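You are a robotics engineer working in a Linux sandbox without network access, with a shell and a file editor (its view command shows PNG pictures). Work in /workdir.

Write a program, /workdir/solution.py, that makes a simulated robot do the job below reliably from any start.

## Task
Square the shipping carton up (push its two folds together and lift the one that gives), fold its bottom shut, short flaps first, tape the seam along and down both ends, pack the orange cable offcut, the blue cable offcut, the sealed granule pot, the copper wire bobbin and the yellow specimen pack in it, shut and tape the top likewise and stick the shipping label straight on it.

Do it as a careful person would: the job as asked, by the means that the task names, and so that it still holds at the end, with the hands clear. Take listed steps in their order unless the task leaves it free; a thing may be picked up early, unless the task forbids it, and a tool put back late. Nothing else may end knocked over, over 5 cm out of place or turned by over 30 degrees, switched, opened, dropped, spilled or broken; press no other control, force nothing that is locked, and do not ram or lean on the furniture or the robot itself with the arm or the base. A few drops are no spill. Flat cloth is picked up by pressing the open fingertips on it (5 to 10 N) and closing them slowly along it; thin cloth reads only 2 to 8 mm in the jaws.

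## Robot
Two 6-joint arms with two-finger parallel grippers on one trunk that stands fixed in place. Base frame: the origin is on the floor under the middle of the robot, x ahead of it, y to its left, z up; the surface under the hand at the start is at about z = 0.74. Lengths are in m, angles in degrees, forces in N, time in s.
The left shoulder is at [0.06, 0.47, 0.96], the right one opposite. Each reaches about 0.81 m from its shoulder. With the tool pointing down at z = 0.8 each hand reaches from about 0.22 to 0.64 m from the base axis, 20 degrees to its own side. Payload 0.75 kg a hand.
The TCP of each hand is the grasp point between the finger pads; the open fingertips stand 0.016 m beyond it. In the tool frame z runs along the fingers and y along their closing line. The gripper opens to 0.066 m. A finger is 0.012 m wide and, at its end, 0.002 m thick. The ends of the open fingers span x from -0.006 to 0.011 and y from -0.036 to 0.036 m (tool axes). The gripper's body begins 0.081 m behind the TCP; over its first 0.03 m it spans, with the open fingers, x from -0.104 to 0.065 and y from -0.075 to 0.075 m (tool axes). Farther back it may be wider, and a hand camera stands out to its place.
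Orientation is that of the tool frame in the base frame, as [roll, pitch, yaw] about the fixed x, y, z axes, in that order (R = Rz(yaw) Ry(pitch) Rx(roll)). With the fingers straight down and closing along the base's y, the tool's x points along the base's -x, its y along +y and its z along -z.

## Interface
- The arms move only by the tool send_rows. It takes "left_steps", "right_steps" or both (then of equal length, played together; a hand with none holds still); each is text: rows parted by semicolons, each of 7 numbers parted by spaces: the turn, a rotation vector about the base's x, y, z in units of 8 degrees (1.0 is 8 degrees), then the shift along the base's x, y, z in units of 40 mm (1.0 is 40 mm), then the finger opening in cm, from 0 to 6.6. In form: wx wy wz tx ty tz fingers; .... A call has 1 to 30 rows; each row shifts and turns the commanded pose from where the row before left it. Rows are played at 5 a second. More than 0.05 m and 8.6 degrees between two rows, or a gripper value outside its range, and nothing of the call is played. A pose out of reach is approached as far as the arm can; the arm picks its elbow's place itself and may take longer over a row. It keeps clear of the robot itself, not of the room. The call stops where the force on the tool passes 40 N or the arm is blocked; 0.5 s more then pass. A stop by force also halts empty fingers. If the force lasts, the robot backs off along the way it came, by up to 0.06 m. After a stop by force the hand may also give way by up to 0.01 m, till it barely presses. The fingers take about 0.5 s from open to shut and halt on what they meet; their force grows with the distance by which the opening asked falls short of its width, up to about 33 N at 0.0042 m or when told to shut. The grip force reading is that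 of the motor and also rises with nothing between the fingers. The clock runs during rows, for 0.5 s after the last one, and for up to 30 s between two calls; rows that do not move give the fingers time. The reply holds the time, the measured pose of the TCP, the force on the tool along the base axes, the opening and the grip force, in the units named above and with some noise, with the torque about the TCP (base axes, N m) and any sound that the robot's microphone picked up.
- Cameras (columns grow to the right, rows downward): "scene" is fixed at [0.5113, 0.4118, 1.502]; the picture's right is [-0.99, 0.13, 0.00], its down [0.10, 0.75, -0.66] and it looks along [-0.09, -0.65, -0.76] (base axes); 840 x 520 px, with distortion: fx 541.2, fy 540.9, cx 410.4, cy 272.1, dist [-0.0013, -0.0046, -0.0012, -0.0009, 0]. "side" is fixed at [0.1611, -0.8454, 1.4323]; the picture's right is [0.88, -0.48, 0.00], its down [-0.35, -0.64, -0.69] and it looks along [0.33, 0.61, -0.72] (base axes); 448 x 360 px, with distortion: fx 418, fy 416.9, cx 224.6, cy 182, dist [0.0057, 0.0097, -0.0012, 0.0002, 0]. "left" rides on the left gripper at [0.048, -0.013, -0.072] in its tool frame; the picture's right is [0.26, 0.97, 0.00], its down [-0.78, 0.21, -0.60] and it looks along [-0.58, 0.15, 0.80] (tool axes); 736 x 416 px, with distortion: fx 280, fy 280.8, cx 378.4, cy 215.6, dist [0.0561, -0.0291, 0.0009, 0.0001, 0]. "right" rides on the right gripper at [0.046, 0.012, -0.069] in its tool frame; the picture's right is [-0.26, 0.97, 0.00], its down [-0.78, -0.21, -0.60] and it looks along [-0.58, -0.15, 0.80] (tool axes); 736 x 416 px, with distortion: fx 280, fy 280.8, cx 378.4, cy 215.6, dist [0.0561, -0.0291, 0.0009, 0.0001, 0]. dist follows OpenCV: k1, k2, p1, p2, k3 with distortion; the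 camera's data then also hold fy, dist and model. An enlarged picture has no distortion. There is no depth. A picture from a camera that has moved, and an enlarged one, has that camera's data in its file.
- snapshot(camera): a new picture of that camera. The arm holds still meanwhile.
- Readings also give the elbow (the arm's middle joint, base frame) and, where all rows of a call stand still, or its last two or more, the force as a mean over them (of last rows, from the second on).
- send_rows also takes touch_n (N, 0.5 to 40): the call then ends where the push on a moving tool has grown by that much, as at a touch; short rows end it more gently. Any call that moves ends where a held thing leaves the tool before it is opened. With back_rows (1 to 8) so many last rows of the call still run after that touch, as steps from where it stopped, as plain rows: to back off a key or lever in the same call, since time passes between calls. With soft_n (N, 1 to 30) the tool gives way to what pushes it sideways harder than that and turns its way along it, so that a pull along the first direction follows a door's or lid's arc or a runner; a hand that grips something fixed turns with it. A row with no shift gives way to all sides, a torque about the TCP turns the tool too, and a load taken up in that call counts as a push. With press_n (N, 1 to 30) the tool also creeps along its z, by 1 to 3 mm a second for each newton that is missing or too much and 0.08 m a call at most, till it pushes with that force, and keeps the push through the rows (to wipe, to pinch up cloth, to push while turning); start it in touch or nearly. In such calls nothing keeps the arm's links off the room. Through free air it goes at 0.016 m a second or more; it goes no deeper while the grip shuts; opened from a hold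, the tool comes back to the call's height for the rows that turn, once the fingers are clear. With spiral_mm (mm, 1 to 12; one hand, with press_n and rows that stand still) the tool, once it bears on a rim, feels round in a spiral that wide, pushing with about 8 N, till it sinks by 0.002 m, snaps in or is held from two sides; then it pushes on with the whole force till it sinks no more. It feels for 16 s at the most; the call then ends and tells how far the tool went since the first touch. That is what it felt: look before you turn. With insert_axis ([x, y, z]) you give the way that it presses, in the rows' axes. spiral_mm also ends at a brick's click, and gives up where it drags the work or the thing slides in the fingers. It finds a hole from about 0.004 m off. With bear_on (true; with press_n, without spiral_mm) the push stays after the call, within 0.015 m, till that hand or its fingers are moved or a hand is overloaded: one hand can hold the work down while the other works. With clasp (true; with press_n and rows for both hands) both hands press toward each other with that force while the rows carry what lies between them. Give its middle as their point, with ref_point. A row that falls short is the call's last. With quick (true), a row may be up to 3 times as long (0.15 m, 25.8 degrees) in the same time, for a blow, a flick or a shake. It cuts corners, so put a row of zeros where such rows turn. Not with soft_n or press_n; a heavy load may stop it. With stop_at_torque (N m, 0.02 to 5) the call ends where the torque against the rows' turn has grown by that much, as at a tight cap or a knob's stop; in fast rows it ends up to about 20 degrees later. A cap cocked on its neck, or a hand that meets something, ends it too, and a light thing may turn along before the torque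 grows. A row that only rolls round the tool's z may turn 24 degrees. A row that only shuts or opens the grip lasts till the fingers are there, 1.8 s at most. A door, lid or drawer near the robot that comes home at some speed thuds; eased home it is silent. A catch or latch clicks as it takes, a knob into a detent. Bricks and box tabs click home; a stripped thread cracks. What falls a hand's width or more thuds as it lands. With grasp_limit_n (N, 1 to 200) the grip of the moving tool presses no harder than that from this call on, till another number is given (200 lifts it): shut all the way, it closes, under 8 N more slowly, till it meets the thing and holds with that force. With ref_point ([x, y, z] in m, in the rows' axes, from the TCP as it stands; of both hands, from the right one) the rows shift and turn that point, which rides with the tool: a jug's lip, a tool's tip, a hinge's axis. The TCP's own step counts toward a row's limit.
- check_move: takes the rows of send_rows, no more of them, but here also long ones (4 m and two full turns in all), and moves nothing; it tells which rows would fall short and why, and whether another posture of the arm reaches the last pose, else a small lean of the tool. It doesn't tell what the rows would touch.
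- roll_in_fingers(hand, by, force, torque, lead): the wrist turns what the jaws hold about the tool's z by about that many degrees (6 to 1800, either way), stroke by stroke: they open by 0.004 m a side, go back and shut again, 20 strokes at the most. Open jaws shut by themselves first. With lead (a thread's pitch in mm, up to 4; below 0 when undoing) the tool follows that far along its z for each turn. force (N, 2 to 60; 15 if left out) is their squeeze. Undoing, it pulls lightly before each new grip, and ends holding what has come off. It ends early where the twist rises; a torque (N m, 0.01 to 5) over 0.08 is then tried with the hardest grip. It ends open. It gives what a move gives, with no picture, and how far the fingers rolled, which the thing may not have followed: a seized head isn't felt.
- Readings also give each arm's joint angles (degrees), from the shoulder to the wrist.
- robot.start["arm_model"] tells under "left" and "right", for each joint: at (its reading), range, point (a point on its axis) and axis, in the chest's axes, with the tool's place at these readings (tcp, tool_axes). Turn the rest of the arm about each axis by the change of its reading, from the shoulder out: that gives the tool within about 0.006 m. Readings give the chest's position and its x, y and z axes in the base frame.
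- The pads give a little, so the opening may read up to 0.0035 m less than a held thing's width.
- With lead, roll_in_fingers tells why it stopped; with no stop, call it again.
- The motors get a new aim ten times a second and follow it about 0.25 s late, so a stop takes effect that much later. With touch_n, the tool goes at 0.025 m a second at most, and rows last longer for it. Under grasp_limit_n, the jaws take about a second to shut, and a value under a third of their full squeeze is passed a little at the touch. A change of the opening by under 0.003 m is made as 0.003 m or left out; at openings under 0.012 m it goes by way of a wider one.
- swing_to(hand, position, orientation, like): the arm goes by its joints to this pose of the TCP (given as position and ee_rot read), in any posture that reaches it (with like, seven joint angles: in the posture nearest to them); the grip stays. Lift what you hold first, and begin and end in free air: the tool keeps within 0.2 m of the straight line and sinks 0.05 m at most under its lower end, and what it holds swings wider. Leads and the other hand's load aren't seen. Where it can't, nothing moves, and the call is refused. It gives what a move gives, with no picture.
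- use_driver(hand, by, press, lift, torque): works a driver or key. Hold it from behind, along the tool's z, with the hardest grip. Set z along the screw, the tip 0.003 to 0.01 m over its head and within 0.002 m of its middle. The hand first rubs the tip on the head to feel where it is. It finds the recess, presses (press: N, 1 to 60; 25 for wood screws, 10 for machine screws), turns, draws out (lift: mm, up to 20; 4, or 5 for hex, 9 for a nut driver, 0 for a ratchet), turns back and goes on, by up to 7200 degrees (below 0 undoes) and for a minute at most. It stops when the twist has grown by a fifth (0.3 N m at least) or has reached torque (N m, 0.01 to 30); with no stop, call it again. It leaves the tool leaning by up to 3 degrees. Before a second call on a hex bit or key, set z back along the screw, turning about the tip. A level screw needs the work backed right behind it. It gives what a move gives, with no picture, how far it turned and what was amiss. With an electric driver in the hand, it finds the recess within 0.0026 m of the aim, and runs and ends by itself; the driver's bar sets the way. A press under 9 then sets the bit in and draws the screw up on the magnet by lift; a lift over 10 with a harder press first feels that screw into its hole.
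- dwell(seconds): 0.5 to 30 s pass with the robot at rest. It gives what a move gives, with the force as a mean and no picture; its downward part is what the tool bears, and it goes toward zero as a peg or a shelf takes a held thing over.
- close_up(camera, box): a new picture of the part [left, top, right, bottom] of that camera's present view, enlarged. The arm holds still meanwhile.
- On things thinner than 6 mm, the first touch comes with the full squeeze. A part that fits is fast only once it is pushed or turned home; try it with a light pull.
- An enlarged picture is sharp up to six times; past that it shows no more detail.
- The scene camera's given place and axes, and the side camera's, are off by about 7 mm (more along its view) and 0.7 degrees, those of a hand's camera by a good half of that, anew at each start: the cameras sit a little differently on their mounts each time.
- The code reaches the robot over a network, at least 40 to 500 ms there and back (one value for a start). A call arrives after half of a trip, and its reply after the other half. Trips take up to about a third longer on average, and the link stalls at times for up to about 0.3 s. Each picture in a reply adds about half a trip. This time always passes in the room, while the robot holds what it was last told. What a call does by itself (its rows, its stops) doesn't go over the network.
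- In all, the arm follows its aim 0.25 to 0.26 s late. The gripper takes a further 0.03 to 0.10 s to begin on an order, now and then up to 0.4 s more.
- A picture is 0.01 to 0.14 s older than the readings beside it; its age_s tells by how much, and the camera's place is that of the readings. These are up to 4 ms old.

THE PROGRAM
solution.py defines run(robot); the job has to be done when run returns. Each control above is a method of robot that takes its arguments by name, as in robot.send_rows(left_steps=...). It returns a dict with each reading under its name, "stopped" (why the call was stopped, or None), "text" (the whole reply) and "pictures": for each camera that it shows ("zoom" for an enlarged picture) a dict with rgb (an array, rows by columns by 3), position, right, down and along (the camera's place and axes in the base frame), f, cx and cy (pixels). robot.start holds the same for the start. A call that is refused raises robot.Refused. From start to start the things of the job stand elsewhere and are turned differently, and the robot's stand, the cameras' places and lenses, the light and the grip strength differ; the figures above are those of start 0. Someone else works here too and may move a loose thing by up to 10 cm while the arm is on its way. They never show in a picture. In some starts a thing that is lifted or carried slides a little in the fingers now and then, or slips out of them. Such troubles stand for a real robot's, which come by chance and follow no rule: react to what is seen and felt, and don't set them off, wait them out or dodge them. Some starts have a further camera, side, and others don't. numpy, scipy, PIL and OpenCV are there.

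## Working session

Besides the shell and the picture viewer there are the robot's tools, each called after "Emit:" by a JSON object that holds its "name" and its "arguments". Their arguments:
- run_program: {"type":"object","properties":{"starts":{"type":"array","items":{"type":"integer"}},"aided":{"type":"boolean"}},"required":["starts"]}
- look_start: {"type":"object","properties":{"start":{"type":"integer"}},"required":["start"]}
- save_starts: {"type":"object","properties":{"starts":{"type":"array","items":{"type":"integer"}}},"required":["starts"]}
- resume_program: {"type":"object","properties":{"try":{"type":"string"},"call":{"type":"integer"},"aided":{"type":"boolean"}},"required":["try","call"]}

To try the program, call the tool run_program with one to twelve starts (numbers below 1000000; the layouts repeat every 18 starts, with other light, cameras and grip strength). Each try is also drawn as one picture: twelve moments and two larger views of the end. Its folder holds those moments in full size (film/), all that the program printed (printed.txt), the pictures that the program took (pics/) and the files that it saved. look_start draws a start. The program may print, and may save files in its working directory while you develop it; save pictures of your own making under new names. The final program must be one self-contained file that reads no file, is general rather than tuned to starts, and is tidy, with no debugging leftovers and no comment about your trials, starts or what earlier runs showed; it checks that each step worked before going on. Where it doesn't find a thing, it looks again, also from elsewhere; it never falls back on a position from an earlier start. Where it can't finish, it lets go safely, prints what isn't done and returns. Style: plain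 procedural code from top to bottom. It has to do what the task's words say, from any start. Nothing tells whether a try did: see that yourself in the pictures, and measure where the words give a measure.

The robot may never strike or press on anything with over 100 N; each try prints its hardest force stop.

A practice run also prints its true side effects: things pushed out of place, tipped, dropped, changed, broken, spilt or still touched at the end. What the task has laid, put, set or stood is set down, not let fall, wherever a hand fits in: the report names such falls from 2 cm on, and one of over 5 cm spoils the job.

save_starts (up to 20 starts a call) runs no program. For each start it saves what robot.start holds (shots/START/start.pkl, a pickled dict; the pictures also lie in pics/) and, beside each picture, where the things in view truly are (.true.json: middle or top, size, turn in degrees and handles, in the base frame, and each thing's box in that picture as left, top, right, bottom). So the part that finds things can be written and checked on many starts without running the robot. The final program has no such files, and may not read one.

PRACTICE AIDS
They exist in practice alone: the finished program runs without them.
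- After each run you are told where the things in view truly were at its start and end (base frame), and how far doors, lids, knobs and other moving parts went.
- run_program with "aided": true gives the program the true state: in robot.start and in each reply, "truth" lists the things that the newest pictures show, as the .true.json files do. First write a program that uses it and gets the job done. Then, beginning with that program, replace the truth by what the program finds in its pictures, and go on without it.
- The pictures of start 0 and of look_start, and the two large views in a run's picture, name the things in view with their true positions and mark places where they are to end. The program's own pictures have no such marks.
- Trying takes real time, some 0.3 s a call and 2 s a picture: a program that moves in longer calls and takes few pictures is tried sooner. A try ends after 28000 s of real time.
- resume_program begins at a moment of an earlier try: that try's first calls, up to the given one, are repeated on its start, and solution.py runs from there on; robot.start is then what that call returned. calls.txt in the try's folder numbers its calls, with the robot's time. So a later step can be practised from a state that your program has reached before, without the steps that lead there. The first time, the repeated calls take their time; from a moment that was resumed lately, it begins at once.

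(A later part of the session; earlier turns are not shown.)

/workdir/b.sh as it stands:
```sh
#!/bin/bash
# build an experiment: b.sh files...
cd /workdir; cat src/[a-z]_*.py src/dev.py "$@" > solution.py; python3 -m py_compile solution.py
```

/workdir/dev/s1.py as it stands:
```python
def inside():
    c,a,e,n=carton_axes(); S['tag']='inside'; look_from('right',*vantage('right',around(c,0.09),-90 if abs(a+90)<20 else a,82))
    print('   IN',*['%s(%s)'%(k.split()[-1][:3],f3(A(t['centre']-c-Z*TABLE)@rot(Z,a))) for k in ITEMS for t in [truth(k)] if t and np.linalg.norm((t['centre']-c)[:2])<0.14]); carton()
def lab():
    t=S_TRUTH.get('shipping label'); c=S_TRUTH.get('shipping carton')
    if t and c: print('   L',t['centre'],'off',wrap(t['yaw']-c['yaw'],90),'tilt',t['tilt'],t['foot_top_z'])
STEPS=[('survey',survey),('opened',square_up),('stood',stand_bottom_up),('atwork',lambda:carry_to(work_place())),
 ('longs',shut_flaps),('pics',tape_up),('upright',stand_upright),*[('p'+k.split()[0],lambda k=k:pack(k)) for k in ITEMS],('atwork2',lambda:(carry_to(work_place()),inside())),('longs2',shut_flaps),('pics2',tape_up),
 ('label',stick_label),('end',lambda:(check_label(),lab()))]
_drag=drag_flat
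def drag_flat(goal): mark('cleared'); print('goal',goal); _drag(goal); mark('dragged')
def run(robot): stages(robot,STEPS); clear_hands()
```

```bash
cd /workdir && cat src/j_tape.py
```

```text
# ---------------------------------------------------------------- the tape gun

GUN_GRIP, GUN_TILT = 0.052, 25  # where on its handle it is taken, and at what tilt
GUN_SWINGS = (47, 38, 28, 57)  # how far it may swing down in the fingers when it is lifted
SWINGING_GRIP = 15  # a grip so light that it swings as far as it can, which keeps the wrist bent all along the seam
FIRST_LEAN, LAST_LEAN = 61, -67  # of the gun on the two end walls


def gun_in_hand(x):
    """The gun's origin and axes in the tool frame, from how far it has swung and twisted, and slid along its three axes."""
    G = rot(Z, 180) @ rot(Y, x[0]) @ DOWN @ rot(Z, x[1])
    return A([0.002, 0, -0.009]) - G @ (A([GUN_GRIP - 0.004, 0, 0]) + x[2:5]), G


def note_gun(x):
    S["gun"] = A(x, float)
    origin, G = gun_in_hand(S["gun"])
    S["load"]["right"] = origin + np.concatenate([filled(part, 0.025) for part in (HANDLE, ROLL, NOSE)]) @ G.T


def roller_at(p, forward, lean):
    """The waypoint that puts the gun's roller at p, its nose leaning that far from straight down toward the way it goes."""
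    origin, G = gun_in_hand(S["gun"])
    nose, roll = forward * sin(lean) - Z * cos(lean), -forward * cos(lean) - Z * sin(lean)
    R = np.stack([nose, roll, np.cross(nose, roll)], 1) @ G.T
    return p - R @ (origin + G @ ROLLER), R


def gun_grip(place, tilt):
    """The pose that grips the lying gun; a little askew where the wrist would else be at the end of its roll."""
    p = at_height(frame(*place)(X * GUN_GRIP), TABLE + 0.021)
    return p, max((tool(place[2] + turn, tilt, 180) for turn in (0, 3, -3, 6, -6, 9, -9)), key=lambda R: min(0.004, leeway("right", p, R)))


def take_gun():
    for _ in range(4):
        was = S["at"][GUN]
        if not seek(GUN, [look_from("right", *vantage("right", S["clouds"][GUN], was[2], 70))]):
            search(GUN)
        p, R = gun_grip(S["at"][GUN], GUN_TILT)
        travel(right=(p - 0.05 * R[:, 2], R, 0.045))
        settle(right=(p - 0.05 * R[:, 2], R))
        if not touch("right", 0.05 * R[:, 2], 12):
            grip("right", 0, hold=6, grasp_limit_n=SWINGING_GRIP)
            move("right", shifted("right", Z * 0.1, R @ rot(Y, -10)), step=0.006, turn=1)
            move("right", shifted("right", Z * 0.08), step=0.012, hold=2)
            grip("right", 0, grasp_limit_n=200)
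            if 0.015 < opening("right") < 0.027:
                del S["clouds"][GUN]
                return note_gun([GUN_SWINGS[0], 0, 0, 0, 0])
        let_go("right", 0.045)
    raise Failed("the tape gun could not be taken")


def put_gun_back():
    """Nose first, so that it swings level in the fingers as it comes down."""
    place = S.setdefault("gun home", S["at"][GUN])
    p, R = gun_grip(place, np.clip(S["gun"][0] - 3, 20, 33))
    travel(right=(p + Z * 0.1, R))
    move("right", (p + Z * 0.002,), step=0.006, hold=2)
    let_go("right", 0.045)
    note(GUN, place)


def see_gun():
    """Hold the gun over the seam and measure, looking along the seam, how it hangs in the fingers."""
    centre, az, e, _ = carton_axes()
    travel(right=roller_at(at_height(centre, carton_top() + 0.1) + e * 0.03, -e, 0))

    def shape(x):
        (p, R), (origin, G) = pose("right"), gun_in_hand(x)
        return [("tape", [p + (origin + part @ G.T) @ R.T for part in (ROLL, BAND)])]

    whole = pose("right")[0] + S["load"]["right"] @ pose("right")[1].T
    for turn, slope in ((0, 15), (15, 30), (-15, 25)):
        view = look_from("left", *vantage("left", whole, az + turn, slope))
        fits = [fit([view], shape, (swing, 0, 0, 0, 0), (8, 0.7, 0.006, 0.002, 0.008), (30, 20, 12, 8, 5, 3)) for swing in GUN_SWINGS]
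        x, _, agree = max(fits, key=lambda tried: tried[2][0, 0])
        if agree[0, 0] > max(14, 0.25 * agree[0, 1]):
            return note_gun(x)
    raise Failed("the tape gun was not seen in the hand")


def tape_seam():
    """Run the tape up the far end, along the seam and down the near end, while the left hand holds the flaps and the carton."""
    centre, az, e, n = carton_axes()
    top, wall = at_height(centre, carton_top()), HALF_LENGTH + ROLLER_RADIUS

    def roller(along, up, lean, press=0, aside=0):
        """A waypoint for the roller; press is in newtons, downward."""
        p = top + e * along + Z * up + n * aside
        return roller_at(p - press * give("right", p) * (1.3 * Z + 0.3 * n), -e, lean)

    def roll(*points, step=0.004, aside=0):
        move("right", *(roller(*point, aside=aside) for point in points), step=step, turn=3, hold=1)

    def holding(along, press):
        return top + e * along - Z * (0.002 + press * give("left", top + e * along))

    def hold_down(R, gap):
        travel(left=tip_at(top + Z * 0.075, R, gap))
        move("left", tip_at(holding(0, 15), R), step=0.006, hold=1)

    def tape_wall(side, lean, ups, asides):
        """Push the roller on an end wall, deeper and farther aside until the tape is heard to unroll, and roll it through these heights."""
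        for aside, depth in product(asides, (-0.004, 0.008, 0.013, 0.018, 0.023)):
            S["heard"] = ""
            roll((side * (wall - depth), ups[0], lean), step=0.003, aside=aside)
            if "rip" in S["heard"]:
                break
        roll(*((side * (wall - max(depth, 0.004) - 0.005), up, lean) for up in ups[1:]), step=0.003, aside=aside)

    travel(right=roller(wall + 0.02, -0.04, FIRST_LEAN))
    settle(right=roller(wall + 0.02, -0.04, FIRST_LEAN))
    hold_down(tool(az, 48), OPEN)
    tape_wall(1, FIRST_LEAN, (-0.038, -0.042, 0.02), (0, -0.011, 0.011))
    move("left", tip_at(holding(-0.07, 11), tool(az, 48)), step=0.008)
    roll((wall, 0.04, 50), (0.104, 0.035, 0), step=0.008)
    settle(right=roller(0.104, 0.035, 0))
    roll((0.104, ROLLER_RADIUS, 0, 14))
    roll((0.04, ROLLER_RADIUS, 0, 14))
    move("left", shifted("left", Z * 0.07), shifted("left", Z * 0.1 + n * 0.16))
    roll((-0.04, ROLLER_RADIUS, 0, 14), (-0.118, ROLLER_RADIUS, -5, 14))
    roll((-0.125, 0.03, -10), (-wall - 0.014, 0.015, LAST_LEAN), step=0.008)
    hold_down(tool(-90, 48), 0)
    roll((-wall - 0.014, -0.016, LAST_LEAN))
    tape_wall(-1, LAST_LEAN, (-0.016, -0.045), (0.005, 0.016, -0.006))
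    roll((-wall - 0.03, -0.04, -50), (-wall - 0.04, 0.08, -25), step=0.008)
    move("left", shifted("left", Z * 0.07), shifted("left", Z * 0.1 + n * 0.16))
    note_carton(np.r_[S["box"][:4], 90, 90, 90, 90])


def shows_tape(hand, *lines):
    """Look from a hand's end of the carton whether tape, which is of a stronger colour than the card beside it, lies all along these lines."""
    _, az, _, n = carton_axes()
    view, shares = look_from(hand, *vantage(hand, np.concatenate(lines), az + 180 * (hand == "right"), 35)), []
    for line in lines:
        pixels = project(view, line + np.multiply.outer((0, 0.05, -0.05), n)[:, None])
        middle, *beside = sample(np.float32(view["strength"]), pixels)
        shares.append(np.mean((middle > np.median(beside) + 0.15) | ~in_sight(view, pixels)[0]))
    return min(shares) > 0.9


def is_taped():
    centre, _, e, _ = carton_axes()
    top = at_height(centre, carton_top() - 0.004)
    return all(shows_tape(hand, np.linspace(top, top + out * 0.112, 12), top + out * HALF_LENGTH - np.outer(np.linspace(0.014, 0.034, 5), Z))
               for hand, out in (("left", -e), ("right", e)))


def is_taped_below():
    centre, _, e, _ = carton_axes()
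    return any(shows_tape(hand, centre + out * HALF_LENGTH + np.outer(TABLE + np.linspace(0.018, 0.034, 5), Z)) for hand, out in (("left", -e), ("right", e)))


def tape_up():
    for _ in range(3):
        slide_to(work_place(), 0.04)
        take_gun()
        see_gun()
        tape_seam()
        put_gun_back()
        see_carton(loose=20)
        if is_taped():
            return
    raise Failed("the tape does not lie all along the seam and down both ends")
```

```bash
cd /workdir && sed -i 's/R @ rot(Y, -10)), step=0.006, turn=1)/R @ rot(Y, 10)), step=0.006, turn=1)/' src/j_tape.py && grep -n "rot(Y, 10)" src/j_tape.py && ./b.sh dev/s1.py && cat src/d_room.py src/e_survey.py src/z_run.py
```

```text
47:            move("right", shifted("right", Z * 0.1, R @ rot(Y, 10)), step=0.006, turn=1)


# ---------------------------------------------------------------- room to move

# the boxes that hold the gripper's rail, its cameras and the wrist, in the tool frame
BODY = A([[(-0.028, -0.075, -0.125), (0.028, 0.075, -0.07)], [(-0.104, -0.035, -0.14), (0.065, 0.035, -0.078)],
          [(-0.05, -0.05, -0.26), (0.05, 0.05, -0.12)]])
BODY_CORNERS = np.concatenate([block(*box.T) for box in BODY])
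PLATFORM = block((0.14, PLATFORM_FRONT), (-0.6, 0.6), (TABLE, PLATFORM_TOP))
REST = {"left": (A([0.27, 0.3, 1.08]), tool(0), OPEN), "right": (A([0.27, -0.55, 1.08]), tool(0), OPEN)}


def obstacles(*without):
    """Points on all known things but the named ones."""
    return np.concatenate([cloud for name, cloud in S["clouds"].items() if name not in without])


def apart(points, cloud):
    return cKDTree(cloud).query(points)[0].min()


def room(p, R, gap, cloud):
    """How far the hand at this pose is from a cloud of points, and its body from the table."""
    q = (cloud[np.abs(cloud - p + 0.1 * R[:, 2]).max(1) < 0.22] - p) @ R
    back = np.clip((TIP - q[:, 2]) / 0.075, 0, 1)
    fingers = np.max([np.abs(q[:, 0] - 0.002) - 0.009 - 0.006 * back, np.abs(q[:, 1]) - gap / 2 - 0.003 - 0.033 * back, np.abs(q[:, 2] + 0.03) - 0.046], 0)
    body = np.maximum(BODY[:, :1] - q, q - BODY[:, 1:]).max(2)
    return min(fingers.min(initial=0.1), body.min(initial=0.1), p[2] + (BODY_CORNERS @ R[2]).min() - TABLE)


def margin(poses, cloud):
    """The least leeway and room of some (hand, waypoint) pairs."""
    return min(min(leeway(h, p, R), room(p, R, gap, cloud) + 0.005) for h, (p, R, gap) in poses)


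def raised(hand, p, R, z):
    """The point above p at height z, drawn toward the shoulder until the arm reaches it."""
    p = at_height(p, max(z, p[2]))
    for _ in range(12):
        p = p + at_height(SHOULDER[hand] - p, 0) * 0.03 * (joints_for(hand, p, R)[1] > STRETCH - 0.012)
    return p, R


def route(hand, p, R, gap=None):
    """Waypoints to a pose that keep the hand and its load clear of all known things, with no more of a detour than need be."""
    ends, cloud, load = [S["aim"][hand], (A(p), R)], obstacles(), S["load"].get(hand)
    tree = load is not None and cKDTree(cloud)

    def clear(q, Q):
        return min(room(q, Q, S["gap"][hand] if gap is None else gap, cloud), tree.query(q + load @ Q.T)[0].min() if tree else 1)

    def lack(q, Q, _):
        """How much room and leeway a waypoint lacks. Near its ends a way may pass as closely as they lie."""
        wanted = min(0.025, *(close + 0.15 * np.linalg.norm(np.r_[q - e, turn_between(Q, E) / 500]) for (e, E), close in zip(ends, at_ends)))
        return max(0, wanted - clear(q, Q)), max(0, least_leeway - leeway(hand, q, Q))

    at_ends, least_leeway = [clear(*end) - 0.003 for end in ends], min(0.006, *(leeway(hand, *end) - 0.003 for end in ends))
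    low, high = sorted(e[2] for e, _ in ends)
    levels, best = [low + rise for rise in (0.06, 0.12, 0.2) if low + rise < high] + [high + rise for rise in (0, 0.04, 0.08, 0.13, 0.19, 0.26)], (9, None)
    for level, back in [(None, 0), *product(levels, (0, 0.07))]:
        backed = [(e - back * E[:, 2] * reaches(hand, e - back * E[:, 2], E), E) for e, E in ends]
        stops = ends if level is None else [ends[0], backed[0], *(raised(hand, *end, level) for end in backed), backed[1], ends[1]]
        way = [point for a, b in zip(stops, stops[1:]) if a[1] is not b[1] or b is ends[1] or np.any(a[0] != b[0]) for point in arc(hand, a, *b, gap)]
        worst = np.max([lack(*point) for point in way], 0).sum()
        if worst == 0:
            return way
        best = min(best, (worst + len(way) / 5000, way), key=lambda tried: tried[0])
    return best[1]


def travel(left=None, right=None):
    """Take one hand or both through free air to a waypoint, if need be by way of their rest. Gives None, or why they did not get there."""
    goals = {h: point for h, point in zip(HANDS, (left, right)) if point}
    for by_rest in (False, False, True):
        if by_rest:
            go(**{h: route(h, *REST[h][:2]) for h in goals})
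        why = go(**{h: route(h, *point) for h, point in goals.items()})
        if not why or "out of reach" not in why:
            break
    if not why:
        for h in goals:
            rebase(h)
    return why


def vantage(hand, points, az=None, slope=55):
    """A free waypoint from which the hand's camera has these points in sight, looking about toward az and down by slope."""
    points = points[::len(points) // 60 + 1]
    target, eye, cloud, ways = (points.min(0) + points.max(0)) / 2, S["eye"][hand], obstacles(), []
    az = azimuth(target - SHOULDER[hand]) if az is None else az
    for turn, steeper, aside in product(range(-45, 46, 15), (-20, -10, 0, 10, 20), (2, 10, 18)):
        R, sight = tool(az + turn, 54 - slope - steeper + aside), heading(az + turn) * cos(slope + steeper) - Z * sin(slope + steeper)
        for distance in (0.22, 0.28, 0.34, 0.4, 0.46, 0.52, 0.58):
            view = dict(eye, given=(target - distance * sight, R @ eye["given"][1]))
            pixels = project(view, points)[None]
            worth = 2 * in_frame(view, pixels).mean() + in_sight(view, pixels).mean() - abs(turn) / 300 - abs(steeper) / 200 - 0.6 * distance
            ways.append((worth, view["given"][0] - R @ eye["given"][0], R))
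    for _, p, R in sorted(ways, key=lambda way: -way[0]):
        if p[0] > 0.2 and p[2] > 0.86 and reaches(hand, p, R) and room(p, R, OPEN, cloud) > 0.03:
            return p, R, OPEN
    return REST[hand]


def around(place, size):
    """Points on the table around a place."""
    return plan_grid(place[0] + A([-size, size]), place[1] + A([-size, size]), TABLE + 0.02, size / 3).reshape(-1, 3)


def look_from(hand, p, R, gap=OPEN):
    travel(**{hand: (A(p), R, gap)})
    return look(hand)


# ---------------------------------------------------------------- the survey

LOOKOUTS = {
    "right": [((0.25, -0.33, 1.12), (0, 0, 0)), ((0.4, -0.25, 1), (-60, 40, 180)), ((0.3, -0.15, 1), (75, 40, 90)),
              ((0.4, -0.2, 1), (150, 30, -90)), ((0.3, -0.45, 1), (60, 50, 180)), ((0.36, -0.6, 1.1), (0, 0, 0))],
    "left": [((0.4, 0.24, 1.08), (0, 0, 0)), ((0.4, 0.05, 1), (-120, 20, -90)), ((0.4, 0.2, 1), (-135, 50, 0)),
             ((0.35, 0.1, 1), (-30, 50, 180)), ((0.25, 0.05, 1.1), (15, 20, 180)), ((0.25, 0.15, 1.1), (0, 0, 0))]}
FLAT = block((-0.2055, 0.2055), (-0.1365, 0.1365), (0, 0.013))


def note(name, place):
    """Keep a thing's place, and the points that it fills."""
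    if name == GUN:
        parts = [part + Z * (GUN_HEIGHT - TABLE) for part in (HANDLE, ROLL, NOSE)]
    elif name == "leaflet":
        parts = [block((k, k + 0.001), (-0.21, 0.21), (k * 1.43, k * 1.43 + 0.001)) for k in np.arange(0, 0.19, 0.01)]
    else:
        parts = [item_corners(name)] if name in ITEMS else [FLAT] if name == "flat" else [FEEDER, block((-0.057, -0.026), (-0.04, 0.04), (0.07, 0.075))]
    S["at"][name] = A(place)
    S["clouds"][name] = np.concatenate([filled(frame(*place)(part)) for part in parts])


def seek(name, views, near=None):
    """Find a thing in these views, within 0.14 m of a place if one is given, and note where it is."""
    if name in ITEMS:
        ranges = [(v - 0.2, v + 0.2) for v in near[:2]] if near is not None else ((S["edge"] - 0.05, 0.74), (-0.45, S["side"] + 0.05))
        place = find_item(views, name, *ranges)
    else:
        place = {GUN: find_gun, "label": find_label}[name](views)
    if place is not None:
        note(name, place)
    return place is not None


def search(name):
    """Look for a thing from one place after another until it is found."""
    spots = [("right", (0.4, -0.6)), ("right", (0.5, -0.45)), ("right", (0.45, -0.75))] if name == GUN else [
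        ("left", (0.42, 0.12)), ("left", (0.42, 0.35)), ("left", (0.58, 0.05)), ("left", (0.58, 0.28)), ("right", (0.42, -0.1)), ("right", (0.42, -0.4))]
    for slope, (hand, spot) in product((65, 50), spots):
        travel(**{h: REST[h] for h in HANDS if h != hand})
        if seek(name, [look_from(hand, *vantage(hand, around(spot, 0.15), slope=slope))]):
            return
    raise Failed("the %s was not found" % name)


def survey():
    """Calibrate both arms on the flat carton, and find all things."""
    S["clouds"]["platform"] = filled(PLATFORM, 0.02)
    for lift in (0, 0.02, 0.04):
        views = []
        travel(**REST)
        for hand, lookouts in LOOKOUTS.items():
            views += [look_from(hand, p + Z * lift, tool(*angles)) for p, angles in lookouts]
            travel(**{hand: REST[hand]})
        rough = find_flat(views)
        if rough is not None:
            flat, errors, agree = calibrate(views, rough)
            if all(sum(good > max(30, 0.75 * seen) for good, seen in half) >= 3 for half in np.split(agree, 2)):
                break
    else:
        raise Failed("the flat carton was not found")
    S["error"] = errors
    by_hand = {h: [view for view in views if view["camera"] == h] for h in HANDS}
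    for h in HANDS:
        rebase(h)
        view = by_hand[h][0]
        (p, R), (place, axes) = view["read"], view["given"]
        S["eye"][h] = dict(camera=h, K=view["K"], size=view["size"], open=True, read=None, given=((place - p) @ R, R.T @ axes))
        S["fingers"][h] = finger_mask(by_hand[h])
    note("flat", flat)
    S["edge"], S["side"], leaflet = find_table(views)
    if leaflet is not None:
        note("leaflet", leaflet)
    for name in [name for name in (GUN, "label", *ITEMS) if not seek(name, by_hand["right"][::5] if name == GUN else by_hand["left"])]:
        search(name)


# ---------------------------------------------------------------- the job

def square_up():
    for _ in range(3):
        goal = squaring_place()
        clear_table(max(0.03, goal[1] + FOLD + 0.14))
        drag_flat(goal)
        if open_flat():
            return
    raise Failed("the carton would not open")


def turn_bottom_up():
    stand_bottom_up()
    carry_to(work_place())


def pack_all():
    for name in ITEMS:
        pack(name)


def shut_top():
    carry_to(work_place())
    shut_flaps()


def label_carton():
    stick_label()
    check_label()


def clear_hands():
    """Put down what a hand still holds, and take both hands away."""
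    if "right" in S["load"] and GUN not in S["clouds"]:
        put_gun_back()
    for hand, name in product(HANDS, on_table()):
        if hand in S["load"] and name not in S["clouds"]:
            spot = next(free_spots(name, S["at"][name][:2], (-0.45, S["side"] - 0.03))(), S["at"][name])
            set_down(hand, name, spot, S["aim"][hand][1])
    for hand in HANDS:
        travel(**{hand: REST[hand]})


def run(robot):
    begin(robot)
    steps = [("find the things", survey), ("square the carton up", square_up), ("turn it bottom up", turn_bottom_up),
             ("fold its bottom shut", shut_flaps), ("tape its bottom", tape_up), ("stand it upright", stand_upright),
             ("pack the five things", pack_all), ("fold its top shut", shut_top), ("tape its top", tape_up), ("label it", label_carton)]
    for done, (_, step) in enumerate(steps):
        try:
            step()
        except (Failed, robot.Refused) as trouble:
            print("Stopped, since %s. Not done: %s." % (trouble, ", ".join(what for what, _ in steps[done:])))
            break
    else:
        print("The carton is packed, taped and labelled.")
    try:
        clear_hands()
    except robot.Refused as trouble:
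        print("The hands could not be taken away: %s" % trouble)
```

```bash
cd /workdir && cat src/dev.py
```

```text
# ================================================================ DEV ONLY
import glob, pickle, copy, time, traceback
np.set_printoptions(precision=4, suppress=True, linewidth=200)
_log=open('log.txt','w'); _tr=open('trace.txt','w'); _hist={}; _n=[0]
import sys
def print(*a):
    _log.write(' '.join(str(x) for x in a)+'\n'); _log.flush()
def _key(): r=S['reply']; return (r['time_s'],tuple(r['left_position']),tuple(r['right_position']))
class _R:
    def __init__(s,r): s._r=r; s.start=r.start; s.Refused=r.Refused
    def __getattr__(s,n):
        f=getattr(s._r,n)
        def g(**k):
            r=f(**k); m=re.search(r'heard: .*',r.get('text','')); _n[0]+=1
            if m and not re.fullmatch(r'heard: (rip,? ?)*',m.group(0).strip()): print("    ~",_n[0],m.group(0)[7:90].strip())
            elif m: _tr.write('   rip x%d\n'%m.group(0).count('rip'))
            return r
        return g
def init(robot):
    begin(_R(robot))
    if robot.start['time_s']>0:
        best=(9,None,None); k=_key()
        for f in sorted(glob.glob('/workdir/runs/*/state2.pkl')):
            for kk,v in pickle.load(open(f,'rb')).items():
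                d=abs(kk[0]-k[0])*0.001+np.abs(A(kk[1])-k[1]).max()+np.abs(A(kk[2])-k[2]).max()
                if d<=best[0]: best=(d,f,v)
        S.update(best[2])
        S.setdefault('packed',[])
        print('resumed',best[1][14:-11],'%.4f'%best[0],S.get('stage'))
def mark(tag=''):
    S['reply']=S['robot'].dwell(seconds=0.5); S['stage']=tag
    _hist[_key()]=copy.deepcopy({k:v for k,v in S.items() if k not in('robot','reply')}); pickle.dump(_hist,open('state2.pkl','wb')); print('MARK',tag,'call',_n[0],'t=',S['reply']['time_s'])
def f3(v,k=1000): return ' '.join('%d'%round(x*k) for x in v)
def show(tag,hs=HANDS,q=False):
    r=S['reply']
    print(' ',tag,*[f"{h[0]}({f3(fingertips(h))}) e({f3(pose(h)[0]-S['aim'][h][0])}) F({f3(r[h+'_contact_force'],1)})"+(f" q({f3(np.delete(r[h+'_joint angles'],2),1)})" if q else '') for h in ([hs] if isinstance(hs,str) else hs)])
_go=go
def go(**kw):
    why=_go(**kw); fr=sys._getframe(1); ch=[]
    while fr and len(ch)<3 and fr.f_code.co_name not in('stages','run'):
        if fr.f_code.co_name not in('g','move','together','<lambda>','<listcomp>','<genexpr>'): ch.append('%s:%d'%(fr.f_code.co_name,fr.f_lineno))
        fr=fr.f_back
    r=S['reply']; _tr.write('%d t%d %s '%(_n[0],r['time_s'],'<'.join(ch))+' '.join(f"{h[0]}({f3(fingertips(h))}) e({f3(pose(h)[0]-S['aim'][h][0])}) F({f3(r[h+'_contact_force'],1)}) g{opening(h)*1e3:.1f}" for h in HANDS if kw.get(h))+(' STOP '+why[:70] if why else '')+'\n'); _tr.flush()
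    if why and 'changed by as much' not in why: print('  STOP',_n[0],ch[0].split(':')[0],ch[1:2],why.replace('the force on the tool','F').replace(' hand out of reach, approached as far as the arm can','').replace(' (1 is at the shoulder)','')[:90])
    return why
def truth(name):
    for t in S['reply'].get('truth',[]):
        if t['name']==name: return t
def snap(cam='scene'):
    S['reply']={**S['reply'],**S['robot'].snapshot(camera=cam)}; return S['reply']['pictures'][cam]
def carton(tag=''):
    o={}
    for t in S['reply'].get('truth',[]):
        n=t['name'].replace('shipping carton','').strip()
        if 'carton' in t['name'] and 'now' in t:
            k=''.join(w[0] for w in n.split()); v=t['now']
            if k=='bw': v=180-v
            if k[1]=='w': k='W'
            o[k[:2]]='%s=%.0f'%(k[:2],v)
        elif t['name']=='shipping carton': o['A']="C(%s) yaw%d"%(f3(t['centre']),t['yaw'])
        elif n=='inside top' and t['centre'][2]>0.84: o['B']='M(%s)'%f3(t['centre'])
    print('   T',tag,' '.join(o[k] for k in sorted(o,key=lambda k:k[::-1]) if not o[k].endswith(('=0','=-0','=1','=-1'))))
def wall():
    for t in S['reply'].get('truth',[]):
        if t['name'].endswith(('left wall','right wall')): return t['now']
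        if t['name'].endswith('back wall'): return 180-t['now']
def cframe():
    if truth('shipping carton') is None: snap('scene')
    if truth('shipping carton') is None: snap('side')
    t=truth('shipping carton'); c=A(t['centre']); c[2]=TABLE; a=t['yaw']; return c,a,heading(a),heading(a+90)
def zoomat(cam,P,half):
    if cam in HANDS or 'cam'+cam not in S: S['cam'+cam]={k:A(v) for k,v in snap(cam).items() if k!='rgb'}
    p=S['cam'+cam]; d=A(P)-p['position']; z=d@p['along']; c=A([p['f']*(d@p['right'])/z+p['cx'],p['f']*(d@p['down'])/z+p['cy']]); r=half*p['f']/np.linalg.norm(d)
    S['reply']={**S['reply'],**S['robot'].close_up(camera=cam,box=[int(b) for b in(max(0,c[0]-r*1.6),max(0,c[1]-r),c[0]+r*1.6,c[1]+r)])}
def chk(h,w,tag=''):
    q,D=joints_for(h,w[0],w[1]); print('  ik',tag,h[0],'D=%.3f'%D,f3(q,1),'' if reaches(h,w[0],w[1]) else 'NO')

_looks=[]; _look=look; S_TRUTH={}
def look(camera):
    r=S['robot'].snapshot(camera=camera); v=view_of(camera,r['pictures'][camera])
    for t in r.get('truth',[]): S_TRUTH[t['name']]=t
    S['reply']={**S['reply'],'truth':r.get('truth',[])}
    _looks.append(dict(camera=camera,at=np.round(v['given'][0],4),reply={k:x for k,x in S['reply'].items() if k not in('pictures','text')},tag=S.get('tag',''),error=dict(S['error']),grey=dict(S['grey']),extra=copy.deepcopy({k:S[k] for k in('box','gun','flat') if k in S})))
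    pickle.dump(_looks,open('looks.pkl','wb')); return v

_fit=fit; _fits=[]
def fit(*a,**k):
    r=_fit(*a,**k); _fits.append(r); del _fits[:-12]; return r
def agreed(x):
    for r in _fits[::-1]:
        if len(r[0])>=len(x) and np.allclose(r[0][:len(x)],x): return '%d/%d'%tuple(r[2].sum(0))
def wrapf(name,after=None):
    f=globals()[name]
    def g(*a,**k):
        S['tag']=name if name!='survey' else 'survey'; t=time.process_time(); r=f(*a,**k)
        if after: after(a,r)
        return r
    globals()[name]=g
def _box(a,r): print('  BOX',_n[0],S['stance'],f3(S['box'][:2]),f3(S['box'][2:],1),agreed(S['box'])); carton()
def _flat(a,r):
    t=S_TRUTH.get('shipping carton'); print('  FLAT',f3(S['at']['flat'][:2]),'%.1f'%S['at']['flat'][2],'true',f3((A(t['centre'])+0.085*heading(t['yaw']))[:2]) if t else '',t and t['yaw'])
def _surv(a,r): print('  edge %.3f'%S['edge'],'leaflet',S['at'].get('leaflet'))
wrapf('sees_carton',lambda a,r:_box(a,r) if r else print('  NOT SEEN',_n[0],S['stance'])); wrapf('see_flat',_flat); wrapf('survey',_surv); wrapf('search',lambda a,r:print('  searched',a[0]))
wrapf('take',lambda a,r:print('  [%d] take'%_n[0],a[0],a[1][:10],r,'tilt %d'%np.degrees(np.arccos(min(1,-a[2][2,2]))),'gap %.1f'%(opening(a[0])*1e3)))
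wrapf('set_down',lambda a,r:print('  set',a[0],f3(a[2][:2]),'%d'%a[2][2],r)); wrapf('move_item')
wrapf('touch',lambda a,r:r and print('    touched',a[0],f3(fingertips(a[0])),'F',f3(S['reply'][a[0]+'_contact_force'],1)))
wrapf('see_gun',lambda a,r:print('  GUN',_n[0],f3(S['gun'][:2],1),f3(S['gun'][2:]),agreed(S['gun']),'grip',S['reply']['right_grip_force']))
wrapf('shows_tape',lambda a,r:r or print('  NO TAPE',_n[0],a[0]))
wrapf('take_label',lambda a,r:print('  HELD',_n[0],r[0],f3(r[1][:2]),f3(r[1][2:],1),agreed(r[1])))
wrapf('put_in',lambda a,r:r or print('  NOT IN',_n[0],a[0]))
wrapf('draw_near',lambda a,r:print('  drew',_n[0],a[0],a[1]))
wrapf('bend_pair',lambda a,r:r or print('  JAM',_n[0]))
def stages(robot,steps):
    init(robot); names=[n for n,_ in steps]; first=names.index(S['stage'])+1 if S.get('stage') in names else 0
    for n,f in steps[first:]:
        try: f()
        except Failed as e: print('FAILED',n,_n[0],e); snap('scene'); return
        except Exception: print('CRASH',traceback.format_exc()[-700:]); return
        mark(n)
```

Emit:
{"name": "run_program", "arguments": {"starts": [58,64,65,66,70,67,73,80,74,77,79,86], "aided": true}}

```text
start 58: the program ran to its end; ended at 1569 s after 612 calls; force stops 1, the hardest at 43 N; side effects: none; picture: runs/099_start58/film.png
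truly, at the start (base frame, m): shipping carton middle [0.389, -0.189, 0.742], turned -69.0 degrees; orange cable offcut middle [0.416, 0.021, 0.754], turned 178.0 degrees; shipping carton inside top [0.347, -0.205, 0.828], turned -69.0 degrees; blue cable offcut middle [0.347, 0.099, 0.752], turned -3.0 degrees; sealed granule pot middle [0.447, 0.284, 0.76], turned -5.0 degrees; copper wire bobbin middle [0.384, 0.203, 0.758], turned -173.0 degrees; yellow specimen pack middle [0.263, 0.245, 0.754], turned 167.0 degrees; shipping label middle [0.552, 0.039, 0.815], turned -86.0 degrees; shipping carton left wall middle [0.376, -0.156, 0.749], turned to 2.0 degrees (shut 90.0, open 0.0); shipping carton left bottom flap middle [0.292, -0.188, 0.749], turned to 0.0 degrees (shut 90.0, open 0.0); shipping carton front bottom flap middle [0.301, -0.223, 0.742], turned to 0.0 degrees (shut 90.0, open 0.0); shipping carton left top flap middle [0.46, -0.124, 0.749], turned to 0.0 degrees (shut 90.0, open 0.0); shipping carton front top flap middle [0.477, -0.155, 0.742], turned to 0.0 degrees (shut 90.0, open 0.0); label feeder middle [0.578, 0.041, 0.777], turned -86.0 degrees; shipping carton back wall middle [0.45, -0.347, 0.752], turned to 178.0 degrees (shut 90.0, open 0.0); shipping carton back bottom flap middle [0.362, -0.381, 0.752], turned to 0.0 degrees (shut 90.0, open 0.0)
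truly, at the end (base frame, m): shipping carton middle [0.415, -0.103, 0.792], turned -52.0 degrees; orange cable offcut middle [0.372, -0.104, 0.761], turned -51.0 degrees; shipping carton inside top [0.347, -0.157, 0.748], turned -52.0 degrees; blue cable offcut middle [0.292, -0.169, 0.759], turned -52.0 degrees; sealed granule pot middle [0.351, -0.16, 0.763], turned -31.0 degrees; copper wire bobbin middle [0.35, -0.162, 0.801], turned 162.0 degrees; yellow specimen pack middle [0.301, -0.102, 0.761], turned -140.0 degrees; shipping label middle [0.365, -0.115, 0.845], turned -141.0 degrees; red tape gun middle [0.487, -0.592, 0.769], turned -13.0 degrees; shipping carton right top flap middle [0.396, -0.221, 0.839], turned to 90.6 degrees (shut 90.0, open 0.0); shipping carton back top flap middle [0.315, -0.187, 0.843], turned to 89.9 degrees (shut 90.0, open 0.0); shipping carton right wall middle [0.424, -0.254, 0.792], turned to 88.7 degrees (shut 90.0, open 0.0); shipping carton back wall middle [0.281, -0.214, 0.792], turned to 91.3 degrees (shut 90.0, open 0.0)
truly, parts that move: shipping carton left wall turns from 90 (shut) to 0 (open) degrees: 2 at the start, 2 to 135 on the way, 88.7 at the end; shipping carton left bottom flap turns from 90 (shut) to 0 (open) degrees: 0 at the start, -27.8 to 144.5 on the way, 89.7 at the end; shipping carton front bottom flap turns from 90 (shut) to 0 (open) degrees: 0 at the start, 0 to 90.3 on the way, 90 at the end; shipping carton left top flap turns from 90 (shut) to 0 (open) degrees: 0 at the start, -26.5 to 137 on the way, 90.1 at the end; shipping carton front top flap turns from 90 (shut) to 0 (open) degrees: 0 at the start, -2 to 90.3 on the way, 90.3 at the end; shipping carton back wall turns from 90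 (shut) to 0 (open) degrees: 178 at the start, 45 to 178 on the way, 91.3 at the end; shipping carton back bottom flap turns from 90 (shut) to 0 (open) degrees: 0 at the start, 0 to 90.4 on the way, 90 at the end; shipping carton right bottom flap turns from 90 (shut) to 0 (open) degrees: -0 at the start, -34.4 to 147.7 on the way, 89.7 at the end

start 64: the program ran to its end; ended at 422 s after 159 calls; force stops 2, the hardest at 46 N; side effects: none; picture: runs/099_start64/film.png
truly, at the start (base frame, m): orange cable offcut middle [0.301, 0.115, 0.754], turned -6.0 degrees; shipping carton inside top [0.237, -0.125, 0.828], turned -70.0 degrees; blue cable offcut middle [0.282, 0.196, 0.752], turned -2.0 degrees; sealed granule pot middle [0.409, 0.287, 0.76], turned -14.0 degrees; copper wire bobbin middle [0.368, 0.366, 0.758], turned 136.0 degrees; yellow specimen pack middle [0.59, 0.231, 0.754], turned 167.0 degrees; shipping label middle [0.436, 0.139, 0.815], turned -85.0 degrees; label feeder middle [0.462, 0.142, 0.777], turned -85.0 degrees; shipping carton left wall middle [0.267, -0.077, 0.749], turned to 2.0 degrees (shut 90.0, open 0.0); shipping carton left top flap middle [0.351, -0.046, 0.749], turned to 0.0 degrees (shut 90.0, open 0.0); shipping carton front top flap middle [0.367, -0.078, 0.742], turned to 0.0 degrees (shut 90.0, open 0.0); shipping carton left bottom flap middle [0.183, -0.108, 0.749], turned to 0.0 degrees (shut 90.0, open 0.0); shipping carton front bottom flap middle [0.191, -0.142, 0.742], turned to 0.0 degrees (shut 90.0, open 0.0); shipping carton back wall middle [0.337, -0.269, 0.752], turned to 178.0 degrees (shut 90.0, open 0.0); shipping carton back top flap middle [0.426, -0.237, 0.752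], turned to 0.0 degrees (shut 90.0, open 0.0); shipping carton back bottom flap middle [0.249, -0.302, 0.752], turned to 0.0 degrees (shut 90.0, open 0.0)
truly, at the end (base frame, m): shipping carton middle [0.362, -0.068, 0.742], turned -83.0 degrees; orange cable offcut middle [0.31, 0.317, 0.754], turned -66.0 degrees; shipping carton inside top [0.317, -0.073, 0.828], turned -83.0 degrees; blue cable offcut middle [0.282, 0.196, 0.752], turned -2.0 degrees; sealed granule pot middle [0.409, 0.287, 0.76], turned -14.0 degrees; copper wire bobbin middle [0.368, 0.366, 0.758], turned 136.0 degrees; yellow specimen pack middle [0.59, 0.231, 0.754], turned 167.0 degrees; shipping label middle [0.436, 0.139, 0.815], turned -85.0 degrees; red tape gun middle [0.433, -0.507, 0.769], turned 0.0 degrees; label feeder middle [0.462, 0.142, 0.777], turned -85.0 degrees; shipping carton right bottom flap middle [0.295, -0.277, 0.771], turned to -0.0 degrees (shut 90.0, open 0.0); shipping carton back bottom flap middle [0.287, -0.237, 0.804], turned to 0.0 degrees (shut 90.0, open 0.0); shipping carton right wall middle [0.384, -0.267, 0.771], turned to 20.0 degrees (shut 90.0, open 0.0); shipping carton back wall middle [0.38, -0.227, 0.804], turned to 160.0 degrees (shut 90.0, open 0.0)
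truly, parts that move: shipping carton left wall turns from 90 (shut) to 0 (open) degrees: 2 at the start, 2 to 82.6 on the way, 20 at the end; shipping carton left top flap turns from 90 (shut) to 0 (open) degrees: 0 at the start, -0.3 to 0.3 on the way, -0.2 at the end; shipping carton front top flap turns from 90 (shut) to 0 (open) degrees: 0 at the start, 0 to 1 on the way, 0.8 at the end; shipping carton left bottom flap turns from 90 (shut) to 0 (open) degrees: 0 at the start, -0.1 to 0 on the way, 0 at the end; shipping carton front bottom flap turns from 90 (shut) to 0 (open) degrees: 0 at the start, 0 to 1 on the way, 1 at the end; shipping carton back wall turns from 90 (shut) to 0 (open) degrees: 178 at the start, 97.4 to 178 on the way, 160 at the end; shipping carton back top flap turns from 90 (shut) to 0 (open) degrees: 0 at the start, 0 to 0.4 on the way, 0.4 at the end; shipping carton back bottom flap turns from 90 (shut) to 0 (open) degrees: 0 at the start, 0 to 0 on the way, 0 at the end

start 65: the program ran to its end; ended at 1776 s after 658 calls; force stops 0; side effects: none; picture: runs/099_start65/film.png
truly, at the start (base frame, m): shipping carton middle [0.416, -0.225, 0.742], turned -86.0 degrees; orange cable offcut middle [0.327, -0.038, 0.754], turned 175.0 degrees; shipping carton inside top [0.372, -0.228, 0.828], turned -86.0 degrees; blue cable offcut middle [0.324, 0.02, 0.752], turned -4.0 degrees; sealed granule pot middle [0.553, 0.209, 0.76], turned 15.0 degrees; copper wire bobbin middle [0.291, 0.143, 0.758], turned -104.0 degrees; yellow specimen pack middle [0.388, 0.102, 0.754], turned 77.0 degrees; shipping label middle [0.502, 0.06, 0.815], turned -113.0 degrees; shipping carton left wall middle [0.414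, -0.19, 0.749], turned to 2.0 degrees (shut 90.0, open 0.0); shipping carton back wall middle [0.429, -0.394, 0.752], turned to 178.0 degrees (shut 90.0, open 0.0); shipping carton front bottom flap middle [0.323, -0.232, 0.742], turned to 0.0 degrees (shut 90.0, open 0.0); shipping carton left bottom flap middle [0.324, -0.197, 0.749], turned to 0.0 degrees (shut 90.0, open 0.0); shipping carton front top flap middle [0.51, -0.218, 0.742], turned to 0.0 degrees (shut 90.0, open 0.0); shipping carton left top flap middle [0.503, -0.183, 0.749], turned to 0.0 degrees (shut 90.0, open 0.0); shipping carton back bottom flap middle [0.335, -0.402, 0.752], turned to 0.0 degrees (shut 90.0, open 0.0); shipping carton back top flap middle [0.523, -0.387, 0.752], turned to 0.0 degrees (shut 90.0, open 0.0)
truly, at the end (base frame, m): shipping carton middle [0.427, -0.114, 0.792], turned -50.0 degrees; orange cable offcut middle [0.383, -0.122, 0.761], turned -49.0 degrees; shipping carton inside top [0.361, -0.17, 0.748], turned -50.0 degrees; blue cable offcut middle [0.306, -0.19, 0.759], turned 132.0 degrees; sealed granule pot middle [0.363, -0.176, 0.763], turned -100.0 degrees; copper wire bobbin middle [0.363, -0.176, 0.801], turned 142.0 degrees; yellow specimen pack middle [0.307, -0.117, 0.761], turned 40.0 degrees; shipping label middle [0.375, -0.125, 0.845], turned -143.0 degrees; red tape gun middle [0.429, -0.656, 0.769], turned 28.0 degrees; shipping carton right top flap middle [0.412, -0.232, 0.839], turned to 90.5 degrees (shut 90.0, open 0.0); shipping carton back top flap middle [0.329, -0.2, 0.843], turned to 90.1 degrees (shut 90.0, open 0.0); shipping carton back wall middle [0.296, -0.228, 0.792], turned to 91.2 degrees (shut 90.0, open 0.0); shipping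 carton right wall middle [0.44, -0.265, 0.792], turned to 88.8 degrees (shut 90.0, open 0.0)
truly, parts that move: shipping carton left wall turns from 90 (shut) to 0 (open) degrees: 2 at the start, 2 to 135 on the way, 88.8 at the end; shipping carton back wall turns from 90 (shut) to 0 (open) degrees: 178 at the start, 45 to 178 on the way, 91.2 at the end; shipping carton front bottom flap turns from 90 (shut) to 0 (open) degrees: 0 at the start, 0 to 90.3 on the way, 90 at the end; shipping carton left bottom flap turns from 90 (shut) to 0 (open) degrees: 0 at the start, -27.3 to 144.4 on the way, 89.7 at the end; shipping carton front top flap turns from 90 (shut) to 0 (open) degrees: 0 at the start, -3.7 to 90.3 on the way, 90.3 at the end; shipping carton left top flap turns from 90 (shut) to 0 (open) degrees: 0 at the start, 0 to 137 on the way, 90.1 at the end; shipping carton back bottom flap turns from 90 (shut) to 0 (open) degrees: 0 at the start, 0 to 90.3 on the way, 90 at the end; shipping carton back top flap turns from 90 (shut) to 0 (open) degrees: 0 at the start, -3.8 to 90.3 on the way, 90.1 at the end

start 66: the program ran to its end; ended at 1559 s after 644 calls; force stops 1, the hardest at 46 N; side effects: none; picture: runs/099_start66/film.png
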